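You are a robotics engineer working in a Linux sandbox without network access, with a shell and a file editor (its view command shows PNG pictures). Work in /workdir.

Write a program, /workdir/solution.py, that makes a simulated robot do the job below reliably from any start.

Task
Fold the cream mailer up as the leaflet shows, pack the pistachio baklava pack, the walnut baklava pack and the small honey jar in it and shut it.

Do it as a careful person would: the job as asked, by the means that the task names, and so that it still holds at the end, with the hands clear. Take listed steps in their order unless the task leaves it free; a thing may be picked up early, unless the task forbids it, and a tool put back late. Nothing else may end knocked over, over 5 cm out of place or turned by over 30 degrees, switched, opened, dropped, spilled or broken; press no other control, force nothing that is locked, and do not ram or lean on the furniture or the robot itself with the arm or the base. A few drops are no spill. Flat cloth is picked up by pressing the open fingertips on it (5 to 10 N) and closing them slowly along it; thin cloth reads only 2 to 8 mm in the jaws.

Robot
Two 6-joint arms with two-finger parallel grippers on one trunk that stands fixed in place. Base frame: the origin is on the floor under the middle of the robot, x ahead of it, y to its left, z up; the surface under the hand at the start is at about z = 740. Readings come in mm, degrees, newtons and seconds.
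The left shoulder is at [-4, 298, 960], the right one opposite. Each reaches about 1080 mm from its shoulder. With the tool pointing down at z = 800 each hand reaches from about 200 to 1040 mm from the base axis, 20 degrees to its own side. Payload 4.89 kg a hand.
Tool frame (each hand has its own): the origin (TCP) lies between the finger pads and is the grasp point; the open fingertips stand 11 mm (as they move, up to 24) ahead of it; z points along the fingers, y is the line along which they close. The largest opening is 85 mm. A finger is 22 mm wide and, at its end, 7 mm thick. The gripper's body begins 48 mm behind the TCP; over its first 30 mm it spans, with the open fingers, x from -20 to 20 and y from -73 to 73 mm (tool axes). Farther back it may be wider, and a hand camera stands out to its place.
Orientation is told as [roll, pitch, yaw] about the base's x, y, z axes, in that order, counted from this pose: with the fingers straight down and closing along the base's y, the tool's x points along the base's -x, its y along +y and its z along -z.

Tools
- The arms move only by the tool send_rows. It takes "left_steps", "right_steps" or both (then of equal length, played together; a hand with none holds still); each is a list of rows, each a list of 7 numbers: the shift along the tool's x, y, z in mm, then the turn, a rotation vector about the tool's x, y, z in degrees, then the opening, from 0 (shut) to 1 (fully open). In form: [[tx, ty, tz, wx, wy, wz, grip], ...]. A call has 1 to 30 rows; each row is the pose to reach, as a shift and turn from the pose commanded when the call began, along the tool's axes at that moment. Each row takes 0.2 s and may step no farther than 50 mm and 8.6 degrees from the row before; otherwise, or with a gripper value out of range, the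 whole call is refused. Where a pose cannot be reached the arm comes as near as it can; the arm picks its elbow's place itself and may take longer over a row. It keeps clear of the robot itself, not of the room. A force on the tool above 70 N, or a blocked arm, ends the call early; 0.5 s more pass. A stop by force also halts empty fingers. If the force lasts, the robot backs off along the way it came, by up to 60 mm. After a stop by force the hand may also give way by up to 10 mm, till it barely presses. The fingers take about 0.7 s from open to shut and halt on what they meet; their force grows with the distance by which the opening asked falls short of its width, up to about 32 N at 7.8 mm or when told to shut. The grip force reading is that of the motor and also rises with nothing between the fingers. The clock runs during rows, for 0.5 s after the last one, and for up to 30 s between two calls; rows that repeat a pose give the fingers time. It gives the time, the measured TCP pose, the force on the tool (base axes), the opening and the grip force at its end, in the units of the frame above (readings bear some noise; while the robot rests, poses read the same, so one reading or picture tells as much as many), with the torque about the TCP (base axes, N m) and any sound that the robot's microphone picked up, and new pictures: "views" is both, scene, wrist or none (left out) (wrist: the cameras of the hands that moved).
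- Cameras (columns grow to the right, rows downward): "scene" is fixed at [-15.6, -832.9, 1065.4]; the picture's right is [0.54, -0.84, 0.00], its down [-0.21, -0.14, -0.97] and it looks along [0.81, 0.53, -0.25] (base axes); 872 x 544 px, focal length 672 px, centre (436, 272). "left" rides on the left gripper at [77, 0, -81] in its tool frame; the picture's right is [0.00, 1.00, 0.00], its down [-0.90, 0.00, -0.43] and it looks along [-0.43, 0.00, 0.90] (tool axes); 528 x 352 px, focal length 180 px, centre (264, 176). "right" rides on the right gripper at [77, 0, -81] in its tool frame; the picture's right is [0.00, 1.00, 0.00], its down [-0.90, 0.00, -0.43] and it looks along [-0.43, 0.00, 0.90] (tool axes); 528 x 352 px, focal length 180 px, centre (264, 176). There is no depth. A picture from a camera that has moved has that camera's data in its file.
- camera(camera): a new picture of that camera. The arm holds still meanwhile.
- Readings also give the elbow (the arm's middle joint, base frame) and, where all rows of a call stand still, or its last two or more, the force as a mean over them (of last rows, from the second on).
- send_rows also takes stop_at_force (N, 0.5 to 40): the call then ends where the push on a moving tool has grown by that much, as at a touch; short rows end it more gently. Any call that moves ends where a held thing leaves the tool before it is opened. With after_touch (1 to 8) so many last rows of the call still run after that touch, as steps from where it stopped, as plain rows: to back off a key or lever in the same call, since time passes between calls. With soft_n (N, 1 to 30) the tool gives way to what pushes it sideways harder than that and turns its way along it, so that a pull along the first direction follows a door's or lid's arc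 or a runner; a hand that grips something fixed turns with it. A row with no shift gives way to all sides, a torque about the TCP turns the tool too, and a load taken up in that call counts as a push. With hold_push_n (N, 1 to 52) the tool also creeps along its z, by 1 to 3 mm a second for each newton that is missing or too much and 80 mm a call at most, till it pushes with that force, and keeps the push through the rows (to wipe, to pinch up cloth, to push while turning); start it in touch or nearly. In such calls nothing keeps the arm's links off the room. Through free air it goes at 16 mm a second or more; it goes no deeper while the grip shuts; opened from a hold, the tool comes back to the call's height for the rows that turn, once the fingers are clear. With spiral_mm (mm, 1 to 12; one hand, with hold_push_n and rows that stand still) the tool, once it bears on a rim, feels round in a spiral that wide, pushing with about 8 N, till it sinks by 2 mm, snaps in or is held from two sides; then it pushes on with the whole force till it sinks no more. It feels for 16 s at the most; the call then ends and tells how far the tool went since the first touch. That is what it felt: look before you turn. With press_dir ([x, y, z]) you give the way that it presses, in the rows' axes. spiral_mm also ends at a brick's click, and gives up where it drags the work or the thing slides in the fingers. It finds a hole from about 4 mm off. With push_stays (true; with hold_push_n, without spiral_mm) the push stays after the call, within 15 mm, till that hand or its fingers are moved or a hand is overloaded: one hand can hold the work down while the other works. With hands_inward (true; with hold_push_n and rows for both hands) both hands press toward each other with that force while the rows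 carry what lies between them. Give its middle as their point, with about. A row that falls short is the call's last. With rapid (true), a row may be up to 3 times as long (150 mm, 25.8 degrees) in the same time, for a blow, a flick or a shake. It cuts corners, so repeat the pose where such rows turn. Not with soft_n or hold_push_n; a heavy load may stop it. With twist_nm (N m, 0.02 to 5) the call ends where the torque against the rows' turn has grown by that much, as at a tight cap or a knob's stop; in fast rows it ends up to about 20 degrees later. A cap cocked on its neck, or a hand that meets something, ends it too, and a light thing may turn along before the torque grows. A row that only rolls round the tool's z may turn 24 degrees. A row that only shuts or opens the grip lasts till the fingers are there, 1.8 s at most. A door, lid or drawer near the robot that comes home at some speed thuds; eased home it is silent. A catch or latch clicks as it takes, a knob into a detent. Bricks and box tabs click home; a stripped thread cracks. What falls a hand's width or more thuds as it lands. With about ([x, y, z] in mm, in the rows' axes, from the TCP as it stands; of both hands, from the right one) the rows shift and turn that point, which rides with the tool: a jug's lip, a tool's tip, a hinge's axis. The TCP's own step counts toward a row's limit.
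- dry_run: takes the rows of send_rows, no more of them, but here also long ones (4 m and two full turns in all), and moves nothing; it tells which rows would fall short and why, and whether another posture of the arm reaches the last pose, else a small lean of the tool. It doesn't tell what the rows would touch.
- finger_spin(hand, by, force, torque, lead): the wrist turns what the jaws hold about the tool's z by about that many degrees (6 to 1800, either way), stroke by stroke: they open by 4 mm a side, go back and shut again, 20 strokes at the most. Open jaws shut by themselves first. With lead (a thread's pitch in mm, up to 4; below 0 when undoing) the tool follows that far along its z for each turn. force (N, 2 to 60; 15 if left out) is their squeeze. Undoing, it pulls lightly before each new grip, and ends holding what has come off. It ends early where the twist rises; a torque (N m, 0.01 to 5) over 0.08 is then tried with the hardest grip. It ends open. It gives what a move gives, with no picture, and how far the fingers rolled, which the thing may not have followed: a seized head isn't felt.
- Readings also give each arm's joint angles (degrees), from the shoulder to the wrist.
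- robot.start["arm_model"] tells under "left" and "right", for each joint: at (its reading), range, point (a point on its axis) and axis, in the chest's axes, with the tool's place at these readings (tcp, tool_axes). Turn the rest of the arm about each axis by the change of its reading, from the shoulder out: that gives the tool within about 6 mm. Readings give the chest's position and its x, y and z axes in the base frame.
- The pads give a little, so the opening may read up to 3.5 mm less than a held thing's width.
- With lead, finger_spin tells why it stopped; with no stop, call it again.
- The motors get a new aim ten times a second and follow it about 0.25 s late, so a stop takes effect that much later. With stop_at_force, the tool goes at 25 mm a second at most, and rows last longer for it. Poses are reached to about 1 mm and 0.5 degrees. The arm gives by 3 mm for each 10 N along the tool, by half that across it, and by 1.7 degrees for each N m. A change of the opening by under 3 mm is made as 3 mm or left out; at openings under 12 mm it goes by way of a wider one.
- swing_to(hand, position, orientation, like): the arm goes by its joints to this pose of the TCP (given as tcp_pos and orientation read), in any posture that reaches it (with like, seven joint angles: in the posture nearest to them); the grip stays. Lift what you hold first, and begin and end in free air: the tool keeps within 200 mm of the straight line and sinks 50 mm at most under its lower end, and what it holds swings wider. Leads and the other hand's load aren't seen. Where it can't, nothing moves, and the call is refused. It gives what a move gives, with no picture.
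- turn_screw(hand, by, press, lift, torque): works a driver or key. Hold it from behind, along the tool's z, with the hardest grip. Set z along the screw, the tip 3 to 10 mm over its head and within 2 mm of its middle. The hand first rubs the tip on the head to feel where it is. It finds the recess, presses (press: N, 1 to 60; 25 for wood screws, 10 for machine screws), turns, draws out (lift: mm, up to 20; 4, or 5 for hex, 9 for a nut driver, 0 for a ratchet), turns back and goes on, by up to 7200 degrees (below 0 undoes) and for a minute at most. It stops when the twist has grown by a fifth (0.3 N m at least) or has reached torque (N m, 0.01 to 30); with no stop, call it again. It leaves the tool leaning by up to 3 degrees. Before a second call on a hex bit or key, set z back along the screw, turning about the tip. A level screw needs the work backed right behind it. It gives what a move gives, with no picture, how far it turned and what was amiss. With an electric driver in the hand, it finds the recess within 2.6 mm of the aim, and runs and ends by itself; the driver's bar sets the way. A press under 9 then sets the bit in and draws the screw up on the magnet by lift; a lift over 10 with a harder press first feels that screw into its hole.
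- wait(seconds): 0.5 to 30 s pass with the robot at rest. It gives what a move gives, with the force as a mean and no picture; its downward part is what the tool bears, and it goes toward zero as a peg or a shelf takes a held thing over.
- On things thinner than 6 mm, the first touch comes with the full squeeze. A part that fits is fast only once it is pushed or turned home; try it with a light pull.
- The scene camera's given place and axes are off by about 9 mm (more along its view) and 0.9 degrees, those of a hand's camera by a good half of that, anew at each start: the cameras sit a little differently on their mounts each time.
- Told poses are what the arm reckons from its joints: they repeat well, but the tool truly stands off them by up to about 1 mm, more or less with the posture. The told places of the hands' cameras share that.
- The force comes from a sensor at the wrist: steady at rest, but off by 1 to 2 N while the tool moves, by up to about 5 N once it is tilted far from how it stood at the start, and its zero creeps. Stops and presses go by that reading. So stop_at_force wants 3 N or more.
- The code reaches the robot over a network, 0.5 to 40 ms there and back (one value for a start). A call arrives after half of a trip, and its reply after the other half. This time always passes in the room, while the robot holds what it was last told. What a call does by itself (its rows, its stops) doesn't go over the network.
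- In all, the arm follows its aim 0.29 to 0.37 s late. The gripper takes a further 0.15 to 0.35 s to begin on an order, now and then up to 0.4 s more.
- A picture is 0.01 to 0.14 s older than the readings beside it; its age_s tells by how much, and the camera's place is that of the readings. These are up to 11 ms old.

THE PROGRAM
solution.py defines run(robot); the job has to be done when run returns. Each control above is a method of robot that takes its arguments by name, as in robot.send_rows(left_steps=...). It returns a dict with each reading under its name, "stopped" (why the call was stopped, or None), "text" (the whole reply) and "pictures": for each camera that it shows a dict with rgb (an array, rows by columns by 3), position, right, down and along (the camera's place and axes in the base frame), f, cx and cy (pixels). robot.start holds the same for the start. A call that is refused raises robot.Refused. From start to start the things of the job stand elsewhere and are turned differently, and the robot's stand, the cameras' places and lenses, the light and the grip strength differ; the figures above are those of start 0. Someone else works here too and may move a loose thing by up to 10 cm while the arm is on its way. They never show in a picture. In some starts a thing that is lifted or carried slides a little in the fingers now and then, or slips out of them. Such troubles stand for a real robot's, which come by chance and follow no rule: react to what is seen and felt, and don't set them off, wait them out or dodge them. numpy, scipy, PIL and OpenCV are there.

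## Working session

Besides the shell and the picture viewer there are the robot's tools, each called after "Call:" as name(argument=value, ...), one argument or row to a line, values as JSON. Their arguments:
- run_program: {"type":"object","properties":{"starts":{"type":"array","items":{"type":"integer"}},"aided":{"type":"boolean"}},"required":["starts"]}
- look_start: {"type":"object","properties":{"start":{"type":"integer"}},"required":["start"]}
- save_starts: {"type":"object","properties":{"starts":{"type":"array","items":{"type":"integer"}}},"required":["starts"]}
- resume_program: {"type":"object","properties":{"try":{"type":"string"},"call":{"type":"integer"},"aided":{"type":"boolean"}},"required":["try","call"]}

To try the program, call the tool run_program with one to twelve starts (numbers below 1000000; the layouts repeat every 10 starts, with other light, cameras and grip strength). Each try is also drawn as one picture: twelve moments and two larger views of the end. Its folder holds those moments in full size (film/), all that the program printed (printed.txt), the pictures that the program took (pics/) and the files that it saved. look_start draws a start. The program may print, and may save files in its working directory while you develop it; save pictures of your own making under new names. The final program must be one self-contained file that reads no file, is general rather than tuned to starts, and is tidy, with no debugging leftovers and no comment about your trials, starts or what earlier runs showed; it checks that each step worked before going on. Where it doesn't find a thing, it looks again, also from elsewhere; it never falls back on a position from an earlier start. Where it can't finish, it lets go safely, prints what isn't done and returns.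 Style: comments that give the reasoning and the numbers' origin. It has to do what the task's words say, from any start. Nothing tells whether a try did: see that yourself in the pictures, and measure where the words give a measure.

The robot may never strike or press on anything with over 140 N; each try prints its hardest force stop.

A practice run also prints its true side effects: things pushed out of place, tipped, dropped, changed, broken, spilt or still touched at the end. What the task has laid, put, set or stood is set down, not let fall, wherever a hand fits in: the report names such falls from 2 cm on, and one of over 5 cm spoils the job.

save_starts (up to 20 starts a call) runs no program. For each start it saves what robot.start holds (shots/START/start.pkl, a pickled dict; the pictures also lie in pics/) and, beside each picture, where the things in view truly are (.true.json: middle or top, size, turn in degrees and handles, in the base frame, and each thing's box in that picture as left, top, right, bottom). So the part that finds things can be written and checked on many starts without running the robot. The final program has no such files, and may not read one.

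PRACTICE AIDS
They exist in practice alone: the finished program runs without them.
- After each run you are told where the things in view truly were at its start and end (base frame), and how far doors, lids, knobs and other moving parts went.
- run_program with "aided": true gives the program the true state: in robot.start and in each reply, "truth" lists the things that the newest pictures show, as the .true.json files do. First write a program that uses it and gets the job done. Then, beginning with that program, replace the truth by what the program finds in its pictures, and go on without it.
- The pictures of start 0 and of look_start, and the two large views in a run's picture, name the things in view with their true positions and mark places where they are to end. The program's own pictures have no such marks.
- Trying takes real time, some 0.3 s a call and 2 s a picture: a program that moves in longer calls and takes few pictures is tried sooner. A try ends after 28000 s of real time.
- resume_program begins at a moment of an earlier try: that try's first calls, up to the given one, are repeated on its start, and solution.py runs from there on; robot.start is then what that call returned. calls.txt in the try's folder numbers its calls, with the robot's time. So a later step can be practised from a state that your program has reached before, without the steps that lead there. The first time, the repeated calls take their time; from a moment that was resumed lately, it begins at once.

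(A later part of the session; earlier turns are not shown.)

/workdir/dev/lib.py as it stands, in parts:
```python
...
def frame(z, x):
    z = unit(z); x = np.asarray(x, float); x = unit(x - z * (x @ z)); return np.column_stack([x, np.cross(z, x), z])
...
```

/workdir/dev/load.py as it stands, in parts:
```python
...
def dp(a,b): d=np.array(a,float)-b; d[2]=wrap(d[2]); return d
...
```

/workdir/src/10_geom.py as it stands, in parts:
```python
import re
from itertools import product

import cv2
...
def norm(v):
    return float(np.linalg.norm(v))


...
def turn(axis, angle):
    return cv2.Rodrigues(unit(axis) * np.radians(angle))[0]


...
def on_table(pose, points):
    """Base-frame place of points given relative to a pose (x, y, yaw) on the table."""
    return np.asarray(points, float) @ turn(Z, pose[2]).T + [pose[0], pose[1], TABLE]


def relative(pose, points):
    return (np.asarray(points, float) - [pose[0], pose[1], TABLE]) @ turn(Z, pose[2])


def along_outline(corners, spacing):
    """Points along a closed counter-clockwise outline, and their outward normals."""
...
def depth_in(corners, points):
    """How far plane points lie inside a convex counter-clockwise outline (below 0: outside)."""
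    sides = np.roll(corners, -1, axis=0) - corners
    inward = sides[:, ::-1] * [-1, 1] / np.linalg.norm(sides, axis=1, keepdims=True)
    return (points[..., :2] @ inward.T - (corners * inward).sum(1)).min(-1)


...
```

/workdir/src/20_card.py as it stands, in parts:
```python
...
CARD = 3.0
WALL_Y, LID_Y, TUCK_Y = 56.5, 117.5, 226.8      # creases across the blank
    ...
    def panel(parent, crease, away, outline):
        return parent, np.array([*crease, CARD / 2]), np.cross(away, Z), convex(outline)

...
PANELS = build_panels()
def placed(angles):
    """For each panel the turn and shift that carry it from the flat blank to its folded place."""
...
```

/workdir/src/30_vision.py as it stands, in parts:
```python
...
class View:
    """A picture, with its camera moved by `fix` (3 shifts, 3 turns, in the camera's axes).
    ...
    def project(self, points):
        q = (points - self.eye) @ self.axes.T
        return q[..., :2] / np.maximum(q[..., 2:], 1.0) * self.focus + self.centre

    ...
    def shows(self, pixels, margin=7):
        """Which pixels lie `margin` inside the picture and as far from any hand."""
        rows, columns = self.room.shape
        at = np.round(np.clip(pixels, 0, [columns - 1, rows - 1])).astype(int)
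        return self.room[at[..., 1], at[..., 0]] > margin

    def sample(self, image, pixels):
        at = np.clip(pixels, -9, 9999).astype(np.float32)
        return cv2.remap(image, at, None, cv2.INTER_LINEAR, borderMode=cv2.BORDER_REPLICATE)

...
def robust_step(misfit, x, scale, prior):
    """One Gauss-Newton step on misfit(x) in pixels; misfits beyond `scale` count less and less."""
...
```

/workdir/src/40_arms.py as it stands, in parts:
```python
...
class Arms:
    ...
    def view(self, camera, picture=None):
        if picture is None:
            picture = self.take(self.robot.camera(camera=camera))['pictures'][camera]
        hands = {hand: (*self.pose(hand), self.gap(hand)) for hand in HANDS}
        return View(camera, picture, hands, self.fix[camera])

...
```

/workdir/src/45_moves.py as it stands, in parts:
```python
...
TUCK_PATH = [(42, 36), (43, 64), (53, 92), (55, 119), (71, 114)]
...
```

Call:
resume_program(
  try="040_start8",
  call=257,
  aided=true,
)

```text
start 8: the program ran to its end; ended at 619 s after 73 calls; force stops 0; side effects: none; picture: runs/044_start8/film.png
truly, at the start (base frame, mm): cream mailer middle [699.0, -322.0, 741.0], turned -126.0 degrees; pistachio baklava pack middle [934.0, -87.0, 754.0], turned -95.0 degrees; cream mailer inside top [702.0, -324.0, 743.0], turned -126.0 degrees; walnut baklava pack middle [978.0, -278.0, 754.0], turned -11.0 degrees; small honey jar middle [618.0, -639.0, 756.0], turned -164.0 degrees; cream mailer right front ear middle [562.0, -365.0, 741.0], turned to -0.0 degrees (shut 90.0, open 0.0); cream mailer right inner wall middle [587.0, -477.0, 741.0], turned to 0.0 degrees (shut 90.0, open 0.0); cream mailer right wall top middle [607.0, -450.0, 741.0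], turned to 0.0 degrees (shut 90.0, open 0.0); cream mailer right outer wall middle [626.0, -422.0, 741.0], turned to -0.0 degrees (shut 90.0, open 0.0); cream mailer left front ear middle [697.0, -178.0, 741.0], turned to -0.0 degrees (shut 90.0, open 0.0); cream mailer front wall middle [629.0, -271.0, 741.0], turned to 0.0 degrees (shut 90.0, open 0.0); cream mailer right back ear middle [701.0, -465.0, 741.0], turned to 0.0 degrees (shut 90.0, open 0.0); cream mailer left wall top middle [791.0, -194.0, 741.0], turned to 0.0 degrees (shut 90.0, open 0.0); cream mailer left inner wall middle [811.0, -167.0, 741.0], turned to 0.0 degrees (shut 90.0, open 0.0); cream mailer left outer wall middle [772.0, -221.0, 741.0], turned to -0.0 degrees (shut 90.0, open 0.0)
truly, at the end (base frame, mm): cream mailer middle [740.0, -287.0, 741.0], turned -101.0 degrees; cream mailer lid middle [740.0, -287.0, 800.0], turned to 91.5 degrees (shut 90.0, open 0.0); cream mailer back wall middle [794.0, -297.0, 772.0], turned to 90.9 degrees (shut 90.0, open 0.0); cream mailer front wall middle [684.0, -276.0, 772.0], turned to 89.5 degrees (shut 90.0, open 0.0); cream mailer tuck flap middle [687.0, -277.0, 771.0], turned to 88.1 degrees (shut 90.0, open 0.0); cream mailer left wall top middle [757.0, -198.0, 802.0], turned to 93.9 degrees (shut 90.0, open 0.0); cream mailer left lid wing middle [756.0, -206.0, 778.0], turned to 89.0 degrees (shut 90.0, open 0.0); cream mailer right back ear middle [753.0, -381.0, 770.0], turned to 89.5 degrees (shut 90.0, open 0.0); cream mailer left inner wall middle [756.0, -202.0, 772.0], turned to 85.4 degrees (shut 90.0, open 0.0); cream mailer right wall top middle [722.0, -375.0, 802.0], turned to 92.5 degrees (shut 90.0, open 0.0); cream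 mailer left outer wall middle [757.0, -195.0, 772.0], turned to 89.6 degrees (shut 90.0, open 0.0); cream mailer right lid wing middle [725.0, -368.0, 778.0], turned to 89.0 degrees (shut 90.0, open 0.0); cream mailer right inner wall middle [723.0, -372.0, 772.0], turned to 86.9 degrees (shut 90.0, open 0.0); cream mailer right outer wall middle [722.0, -379.0, 772.0], turned to 89.6 degrees (shut 90.0, open 0.0); leaflet middle [1089.0, -586.0, 873.0], turned -134.0 degrees
truly, parts that move: cream mailer right front ear turns from 90 (shut) to 0 (open) degrees: -0 at the start, -0 to -0 on the way, -0 at the end; cream mailer right inner wall turns from 90 (shut) to 0 (open) degrees: 0 at the start, 0 to 86.9 on the way, 86.9 at the end; cream mailer right wall top turns from 90 (shut) to 0 (open) degrees: 0 at the start, 0 to 92.8 on the way, 92.5 at the end; cream mailer right outer wall turns from 90 (shut) to 0 (open) degrees: -0 at the start, -0 to 89.6 on the way, 89.6 at the end; cream mailer left front ear turns from 90 (shut) to 0 (open) degrees: -0 at the start, -0 to -0 on the way, -0 at the end; cream mailer front wall turns from 90 (shut) to 0 (open) degrees: 0 at the start, 0 to 91.4 on the way, 89.5 at the end; cream mailer right back ear turns from 90 (shut) to 0 (open) degrees: 0 at the start, 0 to 89.5 on the way, 89.5 at the end; cream mailer left wall top turns from 90 (shut) to 0 (open) degrees: 0 at the start, 0 to 94.5 on the way, 93.9 at the end
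on lid L -1.0 1.1 0.5 R 1.1 -0.9 -2.5 | [-2. -2.  1.]  wL=88 wR=88 tL=94 tR=93 iL=85 oL=90 iR=87 oR=90 lid=45 front=91 back=91
down L 0.9 -0.1 1.8 R 0.7 -0.9 -2.5 | [-1. -3.  1.]  wL=89 wR=89 lid=85
lowered L 0.1 0.3 -0.8 R -0.8 -2.4 6.4 | [-1. -3.  1.]  lid=88
bend 1 L -0.4 0.9 0.9 R -1.0 -2.6 6.6 | [-2. -2.  1.]  tuck=2
bend 6 L -1.0 -4.2 5.9 R -0.8 -2.3 7.9 | [-2. -2.  1.]  tuck=29
bend 11 L -1.6 -7.2 12.1 R 0.1 3.7 6.5 | [-1.  3.  0.]  lid=86 tuck=55
bend 16 L -0.5 -0.3 -1.1 R -1.2 0.9 6.8 | [-1.  3.  0.]  lid=87 tuck=24
bent L -0.4 0.5 -0.4 R -1.1 0.1 -0.5 | [-1.  3.  0.]  lid=70
toggled L -0.7 0.3 -0.8 R -0.8 0.3 -0.4 | [ 0.  2. -1.]  wL=88 wR=88 lid=44 tuck=60
tuck [42.4 47.2] L -0.4 0.6 -0.2 R -0.7 -0.2 -0.5 | [ 0.  2. -1.]  
tuck [43. 64.] L 0.0 0.3 0.3 R -1.0 -0.4 -0.5 | [ 0.  2. -1.]  lid=45 tuck=64
tuck [49.  80.8] L -0.2 -0.7 1.3 R -0.8 -0.1 -0.4 | [ 0.  2. -1.]  lid=51 tuck=73 back=90
tuck [53.4 97.4] L -0.2 -2.5 1.9 R -0.9 1.1 -0.7 | [ 0.  2. -1.]  lid=56 tuck=91
tuck [ 54.6 113.6] L 0.2 -3.9 1.6 R -0.8 2.4 -0.7 | [ 0.  2. -1.]  tuck=106
tuck [ 65.7 115.7] L 1.0 -3.1 1.1 R -1.3 2.5 -0.5 | [ 0.  2. -1.]  lid=68 tuck=108
tuck [ 71. 114.] L -0.9 -4.0 1.7 R -0.9 2.7 -1.0 | [ 0.  2. -1.]  lid=72 tuck=107
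off L -0.4 0.3 -1.0 R -0.8 -0.1 -0.4 | [ 0.  1. -1.]  tuck=102
down L 0.1 0.1 1.8 R -1.0 -0.1 -0.7 | [ 0.  1. -1.]  wL=89 wR=89 lid=88 tuck=91
None
pressed L -0.9 -0.6 9.2 R -1.4 0.3 -0.9 | [ 0.  2. -1.]  lid=92 tuck=88 front=90
free L -0.4 0.7 -0.8 R -1.4 -0.1 -0.8 | [ 0.  2. -1.]  
later L -0.3 0.7 -0.9 R -1.3 -0.0 -0.7 | [ 0.  2. -1.]
```

View /workdir/runs/044_start8/film.png

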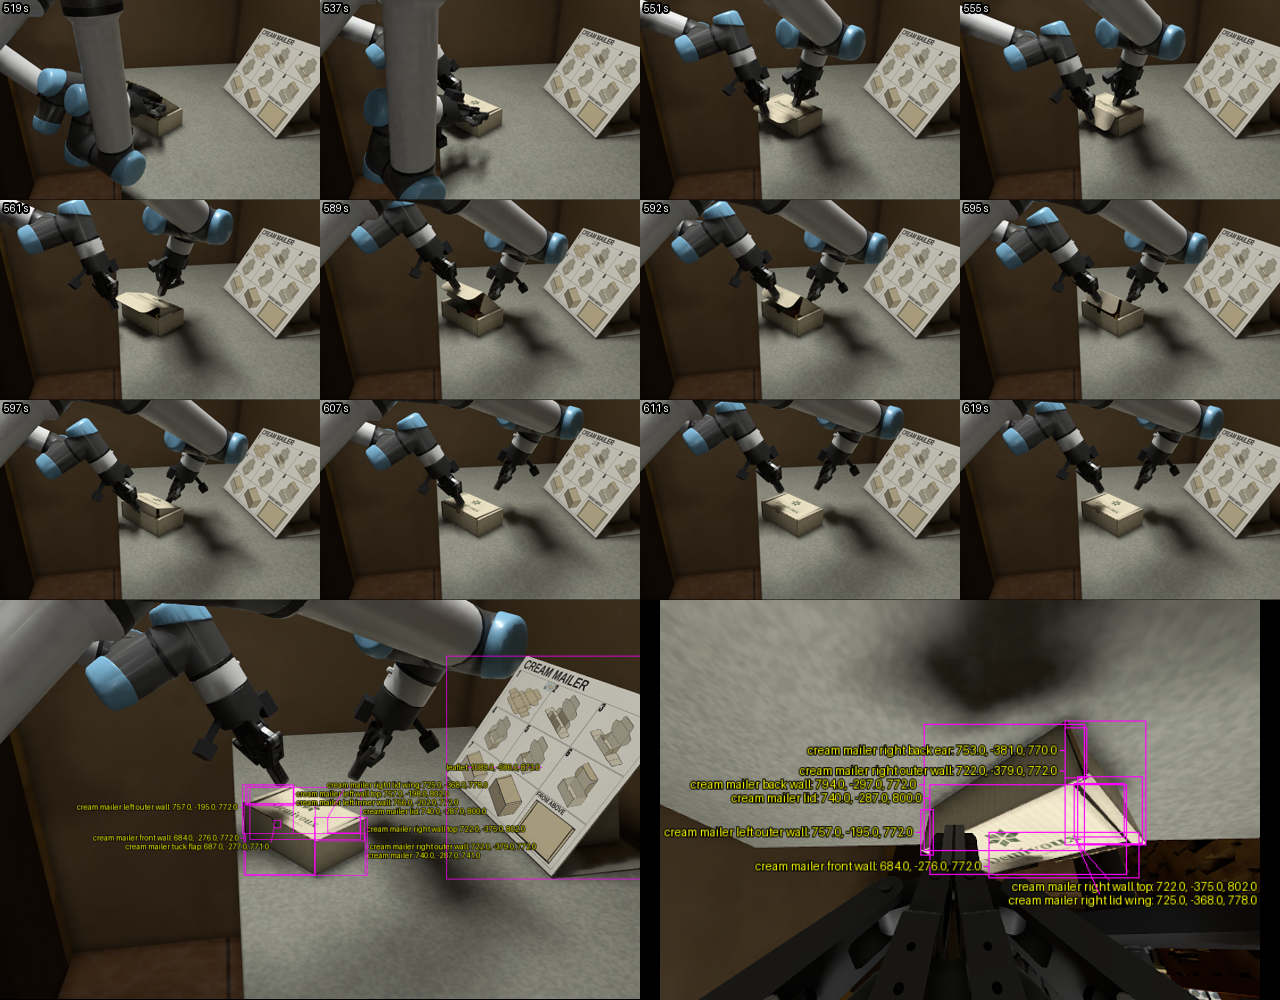

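```bash
cd /workdir
cat > dev/keeps.py <<'E'
exec(open('/workdir/dev/load.py').read())
def keeps(pattern='*'):
    out=[]
    for f in sorted(glob.glob(f'/workdir/runs/{pattern}/keep.pkl')):
        for i,k in enumerate(pickle.load(open(f,'rb'))): k['id']=f.split('/')[-2]+':%d'%i; out.append(k)
    return out
def kview(k): return View(k['camera'],k['picture'],k['hands'],k['fix'])
def short(k): return k if isinstance(k, str) else ''.join(w[0] for w in k[0].split()) + 'LR'[k[1] > 0]
E
python3 - <<'E'
exec(open('/workdir/dev/keeps.py').read())
K=keeps(); print(len(K)); 
from collections import Counter; print(Counter(k['id'].split(':')[0] for k in K))
K=keeps('034*')
ims=[np.asarray(k['picture']['rgb'],np.uint8) for k in K]
for i,k in enumerate(K): print(i,k['camera'],dp(k['tbox'],k['box']),len(k['seen']),end=' ; ')
sel=[0,1,2,4,7,9,11,12,len(K)-1]
rows=[np.hstack([ims[i] for i in sel[r*3:r*3+3]]) for r in range(3)]
Image.fromarray(np.vstack(rows)).save('view/a.png')
E
```

```text
Traceback (most recent call last):
  File "<stdin>", line 2, in <module>
  File "<string>", line 5, in keeps
TypeError: 'str' object does not support item assignment
```

View /workdir/view/a.png

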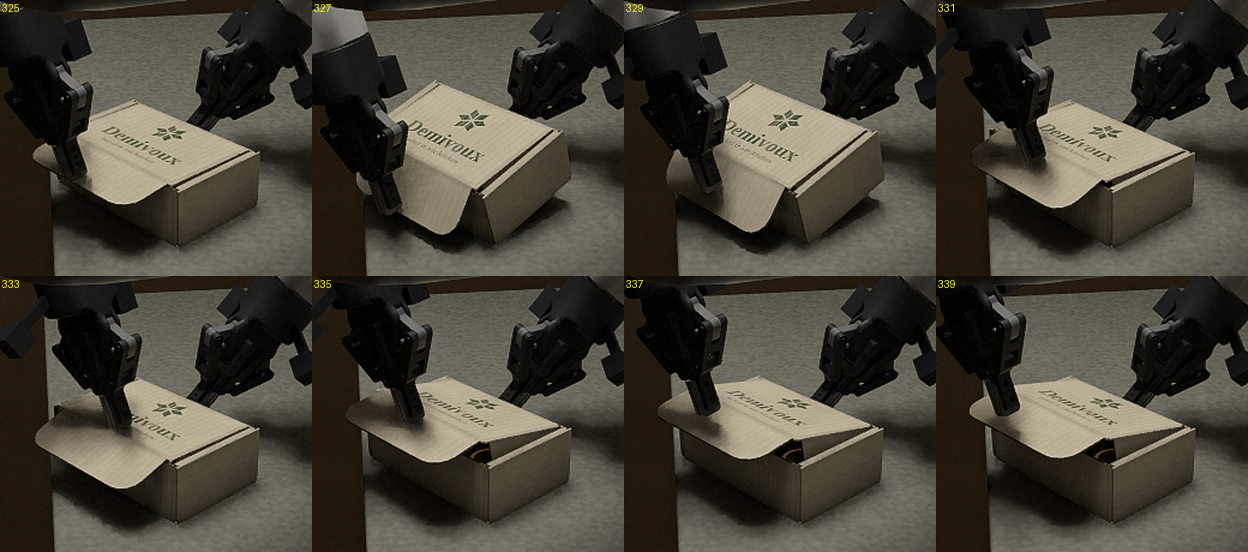

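```bash
cd /workdir; sed -i "s/for i,k in enumerate(pickle.load(open(f,'rb'))): k/for i,k in enumerate(pickle.load(open(f,'rb'))):\n            if isinstance(k,dict) and 'tang' in k: k/" dev/keeps.py
python3 - <<'E'
exec(open('/workdir/dev/keeps.py').read())
K=keeps(); print(len(K)); 
from collections import Counter; print(Counter(k['id'].split(':')[0] for k in K))
K=keeps('034*')
ims=[np.asarray(k['picture']['rgb'],np.uint8) for k in K]
for i,k in enumerate(K): print(i,k['camera'],dp(k['tbox'],k['box']),len(k['seen']),end=' ; ')
sel=[0,1,2,4,7,9,11,12,len(K)-1]
rows=[np.hstack([ims[i] for i in sel[r*3:r*3+3]]) for r in range(3)]
Image.fromarray(np.vstack(rows)).save('view/a.png')
E
```

```text
64
Counter({'034_start8': 15, '019_start8': 9, '024_start8': 7, '033_start8': 7, '020_start8': 5, '016_start8': 3, '017_start8': 3, '031_start8': 3, '023_start8': 2, '029_start8': 2, '035_start8': 2, '018_start8': 1, '022_start8': 1, '027_start8': 1, '030_start8': 1, '041_start8': 1, '042_start8': 1})
0 right [-4.5 13.7 -1.3] 11 ; 1 left [1. 0. 0.] 12 ; 2 left [ 2. -2. -1.] 12 ; 3 left [-2.  0.  0.] 12 ; 4 left [1. 0. 0.] 12 ; 5 left [0. 0. 0.] 12 ; 6 right [-1.  0.  0.] 12 ; 7 right [ 1. -1. -1.] 12 ; 8 right [1. 0. 0.] 12 ; 9 right [1. 0. 1.] 12 ; 10 left [-1.  1.  0.] 12 ; 11 right [ 0.  0. -1.] 12 ; 12 right [0.4 1.1 0. ] 12 ; 13 right [2. 9. 0.] 12 ; 14 right [0. 3. 0.] 11 ; 
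```

View /workdir/view/a.png

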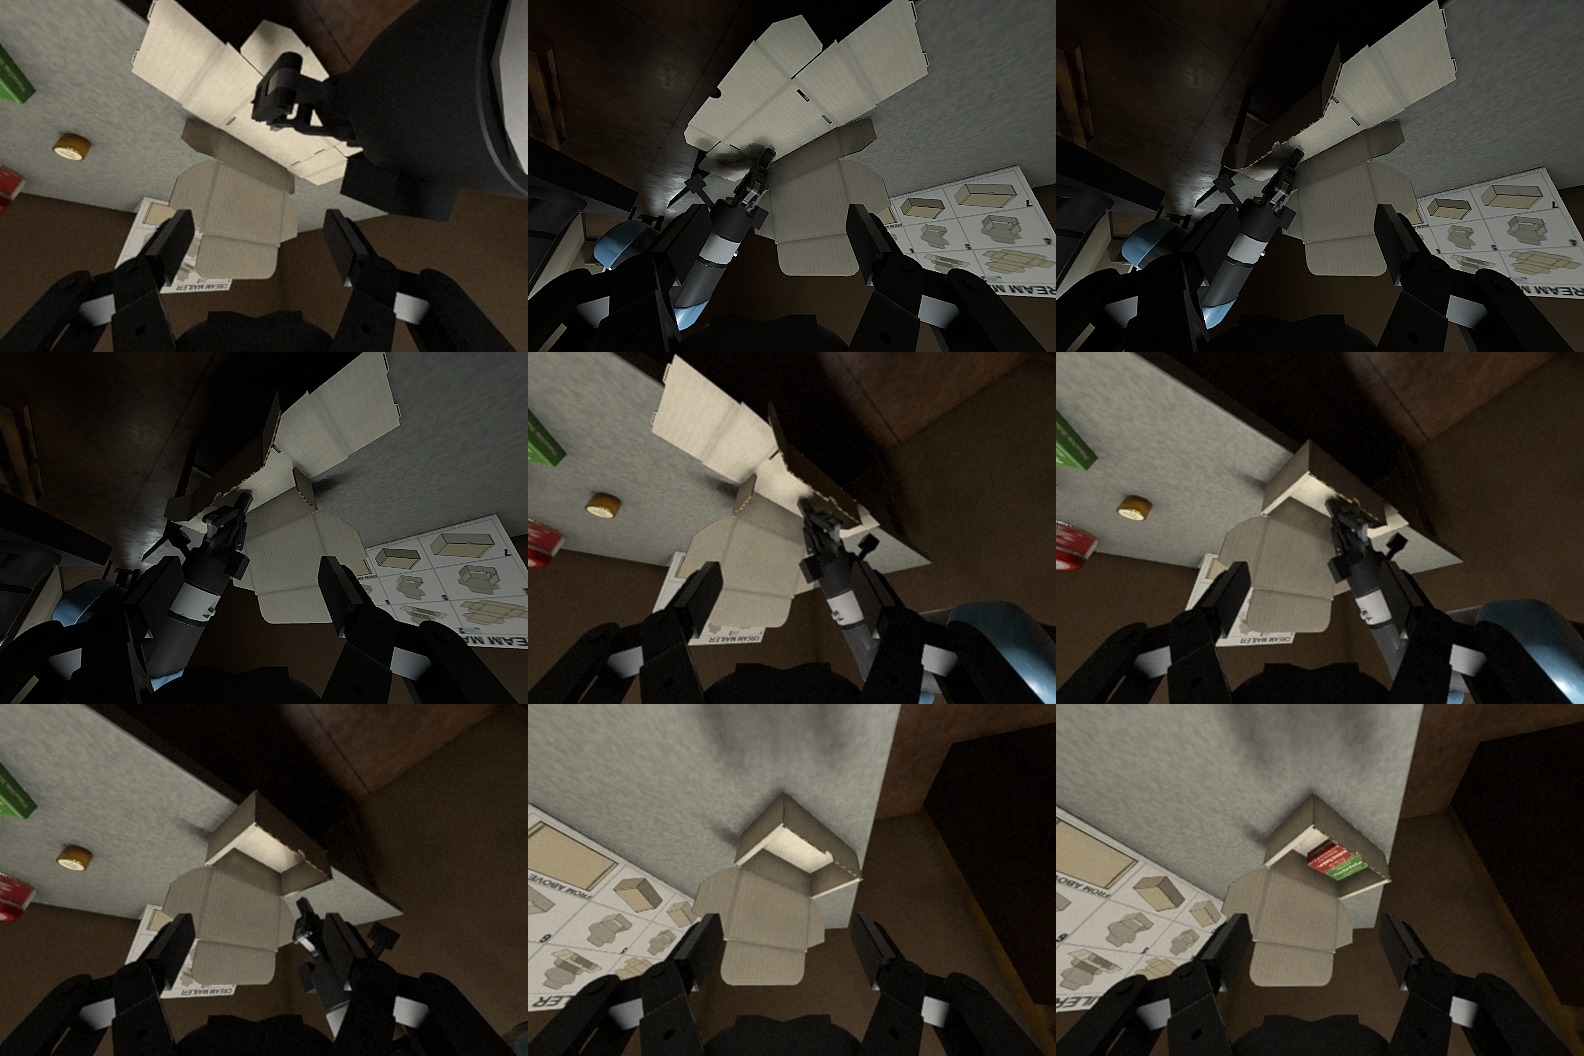

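```bash
cd /workdir; cat > src/37_folded.py <<'E'


# ---------------------------------------------------------------- seeing the folded mailer
# Its faces are lit too differently to be told by colour, so the panels' outlines are matched
# to lines in the picture, whichever side of a line is the brighter.

NAMES = list(PANELS)


def card_lines(spacing=5):
    """Points along all outlines: flat place, outward normal, panel, and the panel that is
    hinged there (-1 on a cut edge)."""
    rows = []
    for i, name in enumerate(NAMES):
        points, normals = along_outline(PANELS[name][3], spacing)
        hinged = np.full(len(points), -1)
        for j, (parent, crease, axis, corners) in enumerate(PANELS.values()):
            if parent is not None and (j == i or parent == name):
                on_line = abs((points - crease[:2]) @ np.cross(axis, Z)[:2]) < 0.1
                hinged[on_line & (depth_in(corners, points) > -0.1)] = j
        kept = np.hypot(points[:, 0], points[:, 1] + LID_Y) > 14        # not at the thumb notch
        rows.append(np.c_[points, np.full(len(points), CARD / 2), normals, np.zeros(len(points)),
                          np.full(len(points), i), hinged][kept])
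    rows = np.vstack(rows)
    return rows[:, :3], rows[:, 3:6], rows[:, 6].astype(int), rows[:, 7].astype(int)


LINE_POINTS, LINE_NORMALS, LINE_PANEL, LINE_HINGE = card_lines()


def line_field(view, blur):
    """Per pixel the doubled direction of the colour's slope, of length 0 (even) to 1 (sharp line)."""
    if blur not in view.fields:
        light = cv2.GaussianBlur(np.log(view.rgb + 20), (0, 0), 0.8)
        down, right = np.gradient(light, axis=(0, 1))
        slope = np.sqrt((right ** 2 + down ** 2).mean(2)) + 1e-6
        field = np.dstack([(right ** 2 - down ** 2).mean(2), (2 * right * down).mean(2)])
        field *= ((view.room > 2) / (slope * (slope + 0.04)))[..., None]      # 4 % a pixel counts half
        view.fields[blur] = cv2.GaussianBlur(field.astype(np.float32), (0, 0), blur)
    return view.fields[blur]


class Outline:
    """Those lines of the mailer that a view shows at a pose and fold angles, on some panels or all."""

    def __init__(self, view, pose, angles, panels=NAMES):
        self.view = view
        self.chosen = np.isin(LINE_PANEL, [NAMES.index(name) for name in panels])
        bends = np.array([abs(angles.get(name, 0)) for name in NAMES])
        self.chosen &= (LINE_HINGE < 0) | (bends[LINE_HINGE] > 30)      # a flat crease hardly shows
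        self.lift = 0
        points, tangents, faces = self.folded(angles)
        eye = relative(pose, view.eye)
        free = view.shows(view.project(on_table(pose, points)), 3)
        for name, (R, t) in list(placed(angles).items())[1:]:
            a, b = (eye - t) @ R, (points - t) @ R
            share = (a[2] - CARD / 2) / (a[2] - b[:, 2] + 1e-9)
            free &= (share < 0) | (share > 0.993) | (depth_in(PANELS[name][3], a + (b - a) * share[:, None]) < -1)
        # Of the card's two faces, a crease shows on the near one and a cut edge on the outermost.
        sight = points - eye
        near = -np.sign((sight * faces).sum(1))
        outermost = near * np.sign((sight * np.cross(tangents, faces)).sum(1))
        self.lift = (CARD / 2 * np.where(LINE_HINGE[self.chosen] < 0, outermost, near))[free, None]
        self.chosen[self.chosen] = free
        self.count = free.sum()

    def folded(self, angles):
        """The lines' points, their directions and their panels' normals, in the box frame."""
        frames = placed(angles)
        R, t = (np.array([frames[name][k] for name in NAMES])[LINE_PANEL[self.chosen]] for k in (0, 1))
        points, tangents = (np.einsum('nij,nj->ni', R, v[self.chosen]) for v in (LINE_POINTS, np.cross(Z, LINE_NORMALS)))
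        return points + t + self.lift * R[:, :, 2], tangents, R[:, :, 2]

    def drawn(self, pose, angles):
        """Pixels of the lines, and the unit normals to them in the picture."""
        points, tangents, _ = self.folded(angles)
        pixels = self.view.project(on_table(pose, points))
        along = self.view.project(on_table(pose, points + tangents)) - pixels
        return pixels, along[:, ::-1] * [1, -1] / (np.linalg.norm(along, axis=1, keepdims=True) + 1e-9)

    def response(self, pixels, across, blur):
        """How well the picture has a line with the normal `across` at each pixel (rows by columns of them)."""
        field = self.view.sample(line_field(self.view, blur), pixels)
        return field[..., 0] * (across[..., 0] ** 2 - across[..., 1] ** 2) + field[..., 1] * 2 * across[..., 0] * across[..., 1]

    def match(self, pose, angles, blur=0.5):
        """Mean response; a few lines more are counted as missing, so that a glimpse proves little."""
        if not self.count:
            return 0.0
        pixels, across = self.drawn(pose, angles)
        return self.response(pixels[None], across, blur).sum() / (self.count + 8)

    def best_poses(self, pose, angles, reach, turns, count):
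        """The best matching poses on a grid of shifts up to `reach` and of turns, some way apart."""
        steps = np.arange(-reach, reach + 1, 3.0)
        shifts = np.array([(x, y, 0) for x in steps for y in steps])
        found = []
        for yaw in turns:
            turned = pose + [0, 0, yaw]
            pixels = self.view.project(on_table(turned, self.folded(angles)[0][::2]) + shifts[:, None])
            match = self.response(pixels, self.drawn(turned, angles)[1][::2], 1.0).mean(1)
            found.append(np.c_[turned + shifts, match])
        found, poses = np.vstack(found), []
        for _ in range(count):
            poses.append(found[found[:, 3].argmax(), :3].copy())
            found[np.linalg.norm((found[:, :3] - poses[-1]) * [1, 1, 2], axis=1) < 9, 3] = -1
        return poses


def with_children(name):
    return [name] + [n for child, panel in PANELS.items() if panel[0] == name for n in with_children(child)]


def refine(view, pose, angles, spreads, expected):
    """Pose and the angles named in `spreads`, drawn to the nearest lines; and the match there."""
    names = list(spreads)
    x = np.r_[pose, [angles.get(name, 0.0) for name in names]]
    middle = np.r_[pose, [expected.get(name, 0.0) for name in names]]
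    doubt = np.r_[20, 20, 10, [spreads[name] / 6 for name in names]]

    def state(v):
        return v[:3], {**angles, **dict(zip(names, v[3:]))}

    for reach in (3, 2.5, 2, 1.5, 1.5):
        outline = Outline(view, *state(x))
        if outline.count < 30:
            return pose, angles, 0.0
        pixels, across = outline.drawn(*state(x))
        steps = np.arange(-reach, reach + 0.01, 0.125)
        response = outline.response(pixels[:, None] + across[:, None] * steps[:, None], across[:, None], 0.5)
        response = cv2.GaussianBlur(response.astype(np.float32), (9, 1), 2)
        best = response.argmax(1)
        weight = response.max(1).clip(0) * (best > 0) * (best < len(steps) - 1)
        lines = pixels + across * steps[best, None]
        x = robust_step(lambda v: ((outline.drawn(*state(v))[0] - lines) * across).sum(1) * weight,
                        x, reach / 6, lambda v: (v - middle) / doubt)
    return (*state(x), outline.match(*state(x)))


def fit_mailer(view, pose, expected, spreads, reach=21, turns=range(-6, 7, 2)):
    """(pose, angles, match) of the mailer near a pose; `spreads` tells how far angles may be off."""
    loose = [n for name in spreads if spreads[name] > 8 for n in with_children(name)]
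    outline, fits = Outline(view, pose, expected, [n for n in NAMES if n not in loose]), [(pose, expected, 0.0)]
    for start in outline.best_poses(pose, expected, reach, turns, 3) if outline.count > 20 else ():
        angles = dict(expected)
        for name in (name for name in NAMES if spreads.get(name, 0) > 8):
            def merit(off):
                trial = {**angles, name: expected.get(name, 0) + off}
                return Outline(view, start, trial, [name]).match(start, trial, 1.0) - 0.1 * (off / spreads[name]) ** 2

            angles[name] = expected.get(name, 0) + max(np.arange(-spreads[name], spreads[name] + 1, 2.5), key=merit)
        fits.append(refine(view, start, angles, spreads, angles))
    return max(fits, key=lambda fit: fit[2])
E
sed -i 's/^        self.correct(fix)\n        hidden/XX/; s/        self.focus = picture\[.f.\]/        self.fields = {}        # line fields, by their blur\n&/' src/30_vision.py
cat > dev/v1.py <<'E'
exec(open('/workdir/dev/keeps.py').read())
def spreads_for(a):
    S={}
    rolled=[s for s in (1,-1) if a.get(('outer',s),0)>60]
    for w in ('back','front'):
        if a.get(w,0)>30:
            S[w]=4 if len(rolled)==2 else 20
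            for s in (1,-1):
                if s not in rolled: S[w+' ear',s]=25
    if a.get('back',0)>30: S.update({'lid':15,'tuck':10,('wing',1):15,('wing',-1):15})
    return S
def draw(v,pose,ang,z=3):
    o=Outline(v,pose,ang); px,ac=o.drawn(pose,ang); r=o.response(px[None],ac,0.5)[0]
    im=cv2.resize(np.clip(v.rgb*(230/np.percentile(v.rgb,99.5)),0,255).astype(np.uint8),None,fx=z,fy=z,interpolation=cv2.INTER_CUBIC)
    for p,q in zip(px,r): cv2.circle(im,tuple(np.round((p+.5)*z-.5).astype(int).tolist()),1,(0,255,0) if q>.3 else (255,0,0),-1)
    c=((px.min(0)+px.max(0))/2*z).astype(int); x0=np.clip(c[0]-390,0,im.shape[1]-780); y0=np.clip(c[1]-390,0,im.shape[0]-780)
    return im[y0:y0+780,x0:x0+780]
if __name__=='__main__':
    rng=np.random.default_rng(0); K=keeps(sys.argv[1])
    for k in K:
        v=kview(k); T=k['tang']; S=spreads_for(T)
        exp={n:(round(a/90)*90 if n not in S else a+rng.uniform(-.4,.4)*S[n]) for n,a in T.items()}
        t0=time.time(); p,a,m=fit_mailer(v,k['tbox']+rng.uniform(-1,1,3)*[10,10,3],exp,S)
        d=dp(p,k['tbox']); d[:2]=d[:2]@turn(Z,p[2])[:2,:2]
        print(k['id'],k['camera'][0],d,'m %.2f'%m,' '.join('%s%+.0f'%(short(n),a[n]-T[n]) for n in S if n in k['seen'] and abs(a[n]-T[n])>2),'%.1fs'%(time.time()-t0))
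E
python3 dev/v1.py '03[3-5]*'
```

```text
033_start8:0 r [-0.3  0.6  0.5] m 0.52 back-5 beR+13 lid-21 tuck+3 wR-5 0.6s
033_start8:1 l [-0.8  1.5  0.3] m 0.53 beR+6 beL+3 lid-20 wR-3 0.6s
033_start8:2 l [-1.2  0.8 -0.6] m 0.62 beR-7 0.8s
033_start8:3 l [-1.2 -0.7 -0.9] m 0.64 beR-4 feR+4 lid-5 wR+2 0.8s
033_start8:4 l [-0.8 -0.9 -1.1] m 0.58 back-6 beR-8 feR+5 lid+5 wR+7 0.8s
033_start8:5 l [-1.3  0.3 -0.9] m 0.62 beR-6 front-2 feR+3 lid-5 0.8s
033_start8:6 r [ 0.2  0.9 -0.3] m 0.54 back+4 lid+10 wL-5 0.8s
034_start8:0 r [-0.1  1.9 -0.5] m 0.64 back+3 lid-3 wR+2 0.6s
034_start8:1 l [-4.9  1.4 -0.8] m 0.55 back+2 beL+9 0.5s
034_start8:2 l [-1.5  0.7 -0.7] m 0.54 back+3 feR+2 feL-4 lid+5 wR-2 0.8s
034_start8:3 l [-1.9  0.5 -0.7] m 0.65 beR-9 feR+3 wL+7 0.8s
034_start8:4 l [-1.6  0.5 -0.5] m 0.60 beR+6 feL-4 wR-4 wL+4 0.8s
034_start8:5 l [-1.4  0.9 -0.7] m 0.61 back+3 beR+8 front-2 feR+2 lid-6 wL-2 0.8s
034_start8:6 r [-0.9 -0.3  0. ] m 0.55 back-4 beR+11 beL+10 front-22 feR-4 feL+9 lid+3 wL+3 0.8s
034_start8:7 r [-0.9  0.5  0.5] m 0.57 beL+3 wR+5 wL+3 0.8s
034_start8:8 r [-0.4  0.3  0.4] m 0.60 feL+8 wR+5 wL+3 0.8s
034_start8:9 r [-0.2  1.7  0. ] m 0.57 beL-4 front-3 feL+5 0.6s
034_start8:10 l [-0.7  1.  -0.6] m 0.48 back-6 lid-8 wR+8 wL+8 0.6s
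034_start8:11 r [-0.9  1.4  0.2] m 0.58 wL-3 0.3s
034_start8:12 r [1.6 0.5 0.7] m 0.55 tuck-3 wL-2 0.3s
034_start8:13 r [0.2 0.2 0.1] m 0.50 wR+4 wL-3 0.3s
034_start8:14 r [1.1 0.5 0.1] m 0.47 wR+7 0.3s
035_start8:0 r [0.1 0.4 0.1] m 0.48 tuck+7 wR+5 0.3s
035_start8:1 r [-0.4  1.3  0. ] m 0.49 lid+2 0.3s
```

```bash
cd /workdir; cat > dev/v2.py <<'E'
exec(open('/workdir/dev/v1.py').read().split("if __name__")[0])
K={k['id']:k for k in keeps(sys.argv[1])}; ims=[]
for i in sys.argv[2:]:
    k=[k for n,k in K.items() if n.endswith(i)][0]; v=kview(k); T=k['tang']; S=spreads_for(T)
    p,a,m=refine(v,k['tbox'],T,S,T); print(dp(p,k['tbox']),m,{short(n):(round(a[n]),T[n]) for n in S}); ims.append(draw(v,p,a))
Image.fromarray(np.hstack(ims)).save('view/a.png')
E
python3 dev/v2.py '034*' :1 :6
```

```text
[ 1.6 -0.8 -0.3] 0.6747121443694337 {'back': (86, 85.6), 'beR': (-17, -17.1), 'beL': (-17, -17.1), 'lid': (-9, -7.9), 'tuck': (0, -0.0), 'wR': (8, 8.0), 'wL': (0, 0.0)}
[ 1.3 -0.4 -0.4] 0.6070172181031056 {'back': (79, 78.2), 'beR': (-16, -17.0), 'beL': (90, 89.7), 'front': (84, 84.9), 'feR': (-28, -28.9), 'feL': (93, 92.8), 'lid': (-8, -7.9), 'tuck': (0, -0.0), 'wR': (9, 7.9), 'wL': (1, 0.0)}
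```

View /workdir/view/a.png

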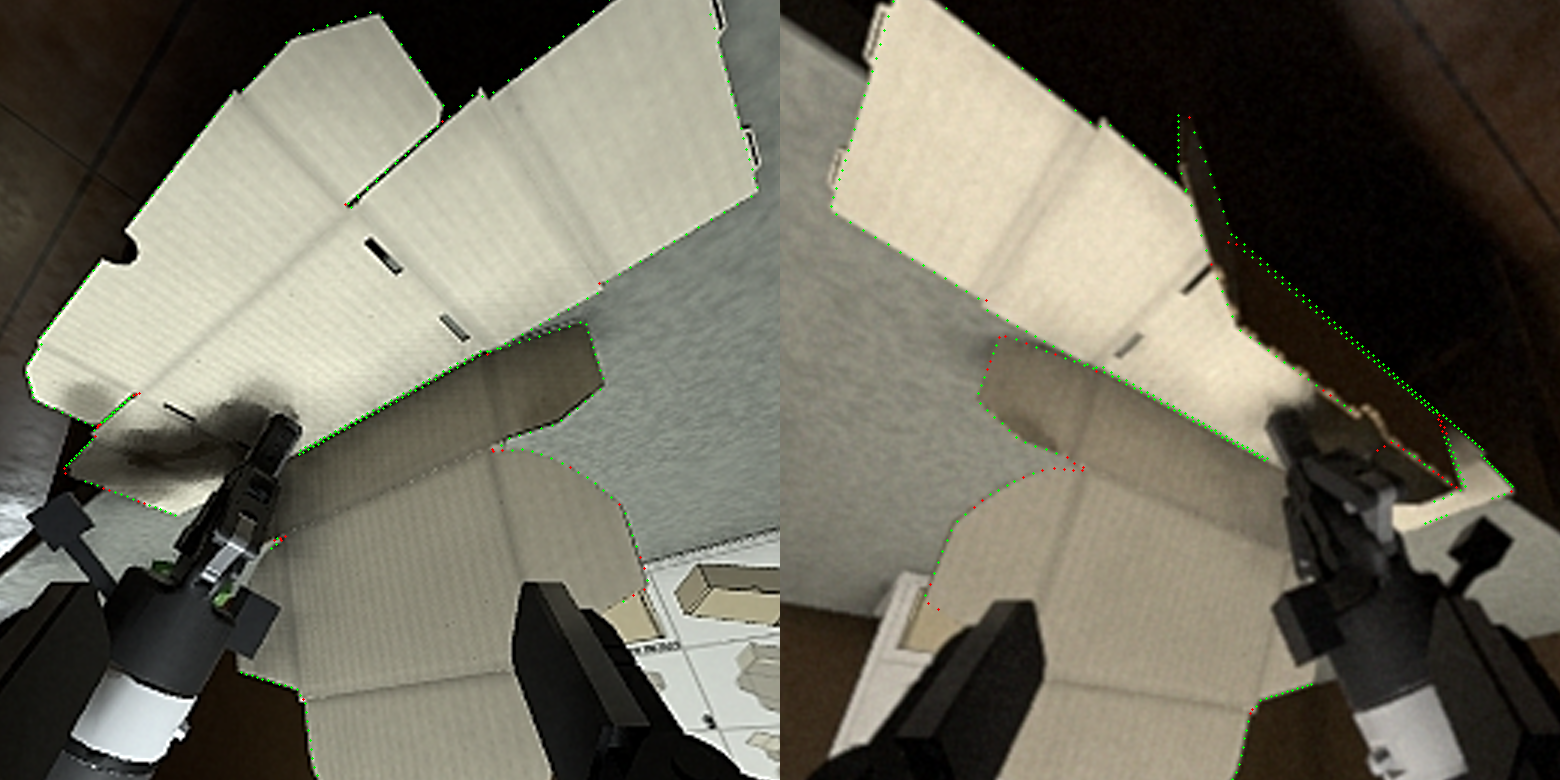

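```bash
cd /workdir; python3 - <<'E'
p='src/37_folded.py'; s=open(p).read()
s=s.replace('''        light = cv2.GaussianBlur(np.log(view.rgb + 20), (0, 0), 0.8)
        down, right = np.gradient(light, axis=(0, 1))
''','''        light = cv2.GaussianBlur(view.rgb, (0, 0), 0.8)
        bright = cv2.blur(cv2.dilate(light, np.ones((7, 7), np.uint8)), (3, 3)) + 20
        down, right = np.gradient(light, axis=(0, 1)) / bright
''').replace("slope + 0.04)))[..., None]      # 4 %","slope + 0.03)))[..., None]      # 3 %")
a=s.index("    def match(self"); b=s.index("    def best_poses")
s=s[:a]+'''    def evidence(self, pose, angles, blur=0.5):
        """Lines that show speak for a state and missing ones against it; hidden ones do neither."""
        if not self.count:
            return 0.0
        pixels, across = self.drawn(pose, angles)
        return (self.response(pixels[None], across, blur) - BY_CHANCE).sum()

'''+s[b:]
s=s.replace("LINE_POINTS, LINE_NORMALS, LINE_PANEL, LINE_HINGE = card_lines()\n","LINE_POINTS, LINE_NORMALS, LINE_PANEL, LINE_HINGE = card_lines()\nBY_CHANCE = 0.22    # mean response of an outline laid on clutter; the right one has twice that\n")
a=s.index("def refine(")
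s=s[:a]+'''def refine(view, pose, angles, spreads):
    """Pose and the angles named in `spreads`, drawn to the nearest lines."""
    names = list(spreads)
    x = start = np.r_[pose, [angles.get(name, 0.0) for name in names]]
    doubt = np.r_[20, 20, 10, [min(spreads[name], 24) / 2 for name in names]]

    def state(v):
        return v[:3], {**angles, **dict(zip(names, v[3:]))}

    for reach in (4, 3, 2.5, 2, 1.5, 1.5):
        outline = Outline(view, *state(x))
        if outline.count < 30:
            return Fit(pose, angles, 0.0, 0.0)
        pixels, across = outline.drawn(*state(x))
        steps = np.arange(-reach, reach + 0.01, 0.125)
        response = outline.response(pixels[:, None] + across[:, None] * steps[:, None], across[:, None], 0.5)
        response = cv2.GaussianBlur(response.astype(np.float32), (9, 1), 2)
        best = response.argmax(1)
        weight = response.max(1).clip(0) * (best > 0) * (best < len(steps) - 1)
        lines = pixels + across * steps[best, None]
        x = robust_step(lambda v: ((outline.drawn(*state(v))[0] - lines) * across).sum(1) * weight,
                        x, reach / 5, lambda v: (v - start) / doubt)
    evidence = outline.evidence(*state(x))
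    return Fit(*state(x), evidence, evidence / outline.count + BY_CHANCE)


def fit_mailer(view, pose, expected, spreads, reach=21, turns=range(-6, 7, 2)):
    """The mailer near a pose; `spreads` tells how far which angles may be from the expected."""
    outline = Outline(view, pose, expected)
    if outline.count < 30:
        return Fit(pose, expected, 0.0, 0.0)
    fit = max((refine(view, start, expected, spreads) for start in outline.best_poses(pose, expected, reach, turns, 4)),
              key=lambda fit: fit.evidence)
    for name in (name for name in NAMES if spreads.get(name, 0) > 8):
        trials = [{**fit.angles, name: expected.get(name, 0) + off} for off in np.arange(-spreads[name], spreads[name] + 1, 3)]
        trial = max(trials, key=lambda a: Outline(view, fit.pose, a, with_children(name)).evidence(fit.pose, a, 1.0))
        if abs(trial[name] - fit.angles[name]) > 4:
            other = refine(view, fit.pose, trial, spreads)
            fit = other if other.evidence > fit.evidence + 3 else fit
    return fit
'''
s=s.replace("NAMES = list(PANELS)\n","NAMES = list(PANELS)\nFit = namedtuple('Fit', 'pose angles evidence match')\n")
open(p,'w').write(s)
p='src/10_geom.py'; s=open(p).read(); s=s.replace("import re\n","import re\nfrom collections import namedtuple\n"); open(p,'w').write(s)
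p='dev/v1.py'; s=open(p).read()
s=s.replace("a+rng.uniform(-.4,.4)*S[n]","a+rng.uniform(-.2,.2)*S[n]").replace("p,a,m=fit","p,a,e,m=fit").replace("'m %.2f'%m","'m %.2f e %.0f'%(m,e)")
open(p,'w').write(s)
E
sed -i 's/p,a,m=refine(v,k\[.tbox.\],T,S,T)/p,a,e,m=refine(v,k["tbox"],T,S)/' dev/v2.py; python3 dev/v1.py '03[3-5]*'
```

```text
033_start8:0 r [-0.3  0.9  0.5] m 0.65 e 170 wR-4 0.4s
033_start8:1 l [-0.9  1.2  0.3] m 0.69 e 177 beR+4 0.4s
033_start8:2 l [-1.2  1.  -0.6] m 0.62 e 178 beR+3 feL-4 0.5s
033_start8:3 l [-1.   0.2 -0.7] m 0.66 e 179 beL+2 0.5s
033_start8:4 l [-0.9  0.4 -0.7] m 0.62 e 167 beR-4 0.5s
033_start8:5 l [-1.2  0.7 -0.8] m 0.63 e 176 beR-3 0.5s
033_start8:6 r [ 0.   1.1 -0.3] m 0.60 e 173 back+3 beR+4 feL+3 lid-3 wL+2 0.5s
034_start8:0 r [-0.3  1.8 -0.5] m 0.66 e 171 wR-2 0.3s
034_start8:1 l [-0.6  1.7 -0.4] m 0.69 e 178 beR+5 0.4s
034_start8:2 l [-1.6  0.7 -0.6] m 0.63 e 182 feR+2 feL-4 0.5s
034_start8:3 l [-1.9  0.9 -0.6] m 0.66 e 180 beR-4 beL+2 feL-2 wR+2 wL+7 0.6s
034_start8:4 l [-1.3  0.4 -0.6] m 0.61 e 166 beR+3 feL-4 wL+5 0.5s
034_start8:5 l [-1.4  1.  -0.6] m 0.62 e 175 beR+4 lid-2 wL+4 0.5s
034_start8:6 r [-0.6  1.5 -0.5] m 0.61 e 167 beR+4 beL+5 0.5s
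034_start8:7 r [-0.8  0.7  0.5] m 0.57 e 155 wR+5 wL+3 0.5s
034_start8:8 r [-0.3  0.5  0.5] m 0.60 e 177 wR+5 wL+2 0.5s
034_start8:9 r [-0.   0.9 -0.3] m 0.61 e 184 feL+13 wL+3 0.5s
034_start8:10 l [-1.   1.  -0.6] m 0.60 e 168  0.5s
034_start8:11 r [-0.5  1.5  0.6] m 0.58 e 222 wL-2 0.3s
034_start8:12 r [1.4 0.5 0.7] m 0.56 e 216  0.3s
034_start8:13 r [0.9 0.1 0.4] m 0.51 e 180  0.3s
034_start8:14 r [0.1 0.6 0.4] m 0.47 e 159  0.3s
035_start8:0 r [-0.8  0.2 -0.1] m 0.49 e 168  0.3s
035_start8:1 r [-0.6  1.1 -0.1] m 0.49 e 163  0.3s
```

```bash
cd /workdir; cat > dev/v3.py <<'E'
exec(open('/workdir/dev/v1.py').read().split("if __name__")[0])
rng=np.random.default_rng(1); K=keeps(sys.argv[1]); W=[]
for k in K:
    v=kview(k); T=k['tang']; S={n:8 for n in spreads_for(T)}; exp={n:(round(a/90)*90 if n not in S else a+rng.uniform(-2,2)) for n,a in T.items()}
    ms=[]
    for r in range(4):
        a=rng.uniform(0,360); off=np.r_[turn(Z,a)[:2,0]*rng.uniform(32,100),rng.uniform(-15,15)]
        f=fit_mailer(v,k['tbox']+off,exp,S)
        if norm(dp(f.pose,k['tbox']))>4: ms.append(f.match)
    t0=time.time(); g=fit_mailer(v,k['tbox']+off,exp,S,120,range(-30,31,3)); t=time.time()-t0
    out=[]
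    for n in [n for n in S if n in k['seen'] and n not in ('tuck',) and n[0]!='wing']:
        if T[n]<30 and n!='lid':
            f=fit_mailer(v,k['tbox']+[3,3,1],{**exp,n:T[n]+80},{**S,n:120})
            if abs(f.angles[n]-T[n])>5: out.append('%s %.0f/%.0f'%(short(n),f.angles[n],T[n]))
    print(k['id'],'wrong max %.2f'%max(ms or [0]),'wide',dp(g.pose,k['tbox']),'%.2f %.1fs'%(g.match,t),out)
E
python3 dev/v3.py '03[4-5]*'
```

```text
034_start8:0 wrong max 0.30 wide [ 1.3 -1.1 -0.5] 0.66 1.4s []
034_start8:1 wrong max 0.32 wide [ 1.6 -0.7 -0.5] 0.68 1.7s ['beR 65/-17']
034_start8:2 wrong max 0.32 wide [ 1.7  0.4 -0.4] 0.63 1.7s ['beR 177/-17', 'feR 165/-29']
034_start8:3 wrong max 0.23 wide [ 2.   0.6 -0.5] 0.66 1.8s ['beR 63/-17']
034_start8:4 wrong max 0.32 wide [ 1.2  0.5 -0.6] 0.60 1.8s ['beR 63/-17']
034_start8:5 wrong max 0.38 wide [ 1.5  0.3 -0.7] 0.62 1.8s ['beR 63/-17']
034_start8:6 wrong max 0.39 wide [ 1.5 -0.6 -0.5] 0.60 1.8s ['beR -2/-17']
034_start8:7 wrong max 0.22 wide [1.1 0.1 0.5] 0.57 1.5s []
034_start8:8 wrong max 0.21 wide [ 0.6 -0.1  0.5] 0.60 2.0s []
034_start8:9 wrong max 0.22 wide [ 1.  -0.5 -0.3] 0.61 1.8s []
034_start8:10 wrong max 0.27 wide [ 1.2  0.2 -0.7] 0.59 1.7s []
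034_start8:11 wrong max 0.44 wide [ 1.3 -0.9  0.6] 0.58 2.0s []
034_start8:12 wrong max 0.40 wide [ 0.3 -0.4 -0.1] 0.57 2.3s []
034_start8:13 wrong max 0.32 wide [ 0.1 -0.5  0.3] 0.51 2.3s []
034_start8:14 wrong max 0.28 wide [ 0.5 -0.6  0.4] 0.47 2.4s []
035_start8:0 wrong max 0.27 wide [-0.5  0.7 -0.5] 0.49 2.2s []
035_start8:1 wrong max 0.29 wide [1.1 0.2 0.1] 0.49 2.2s []
```

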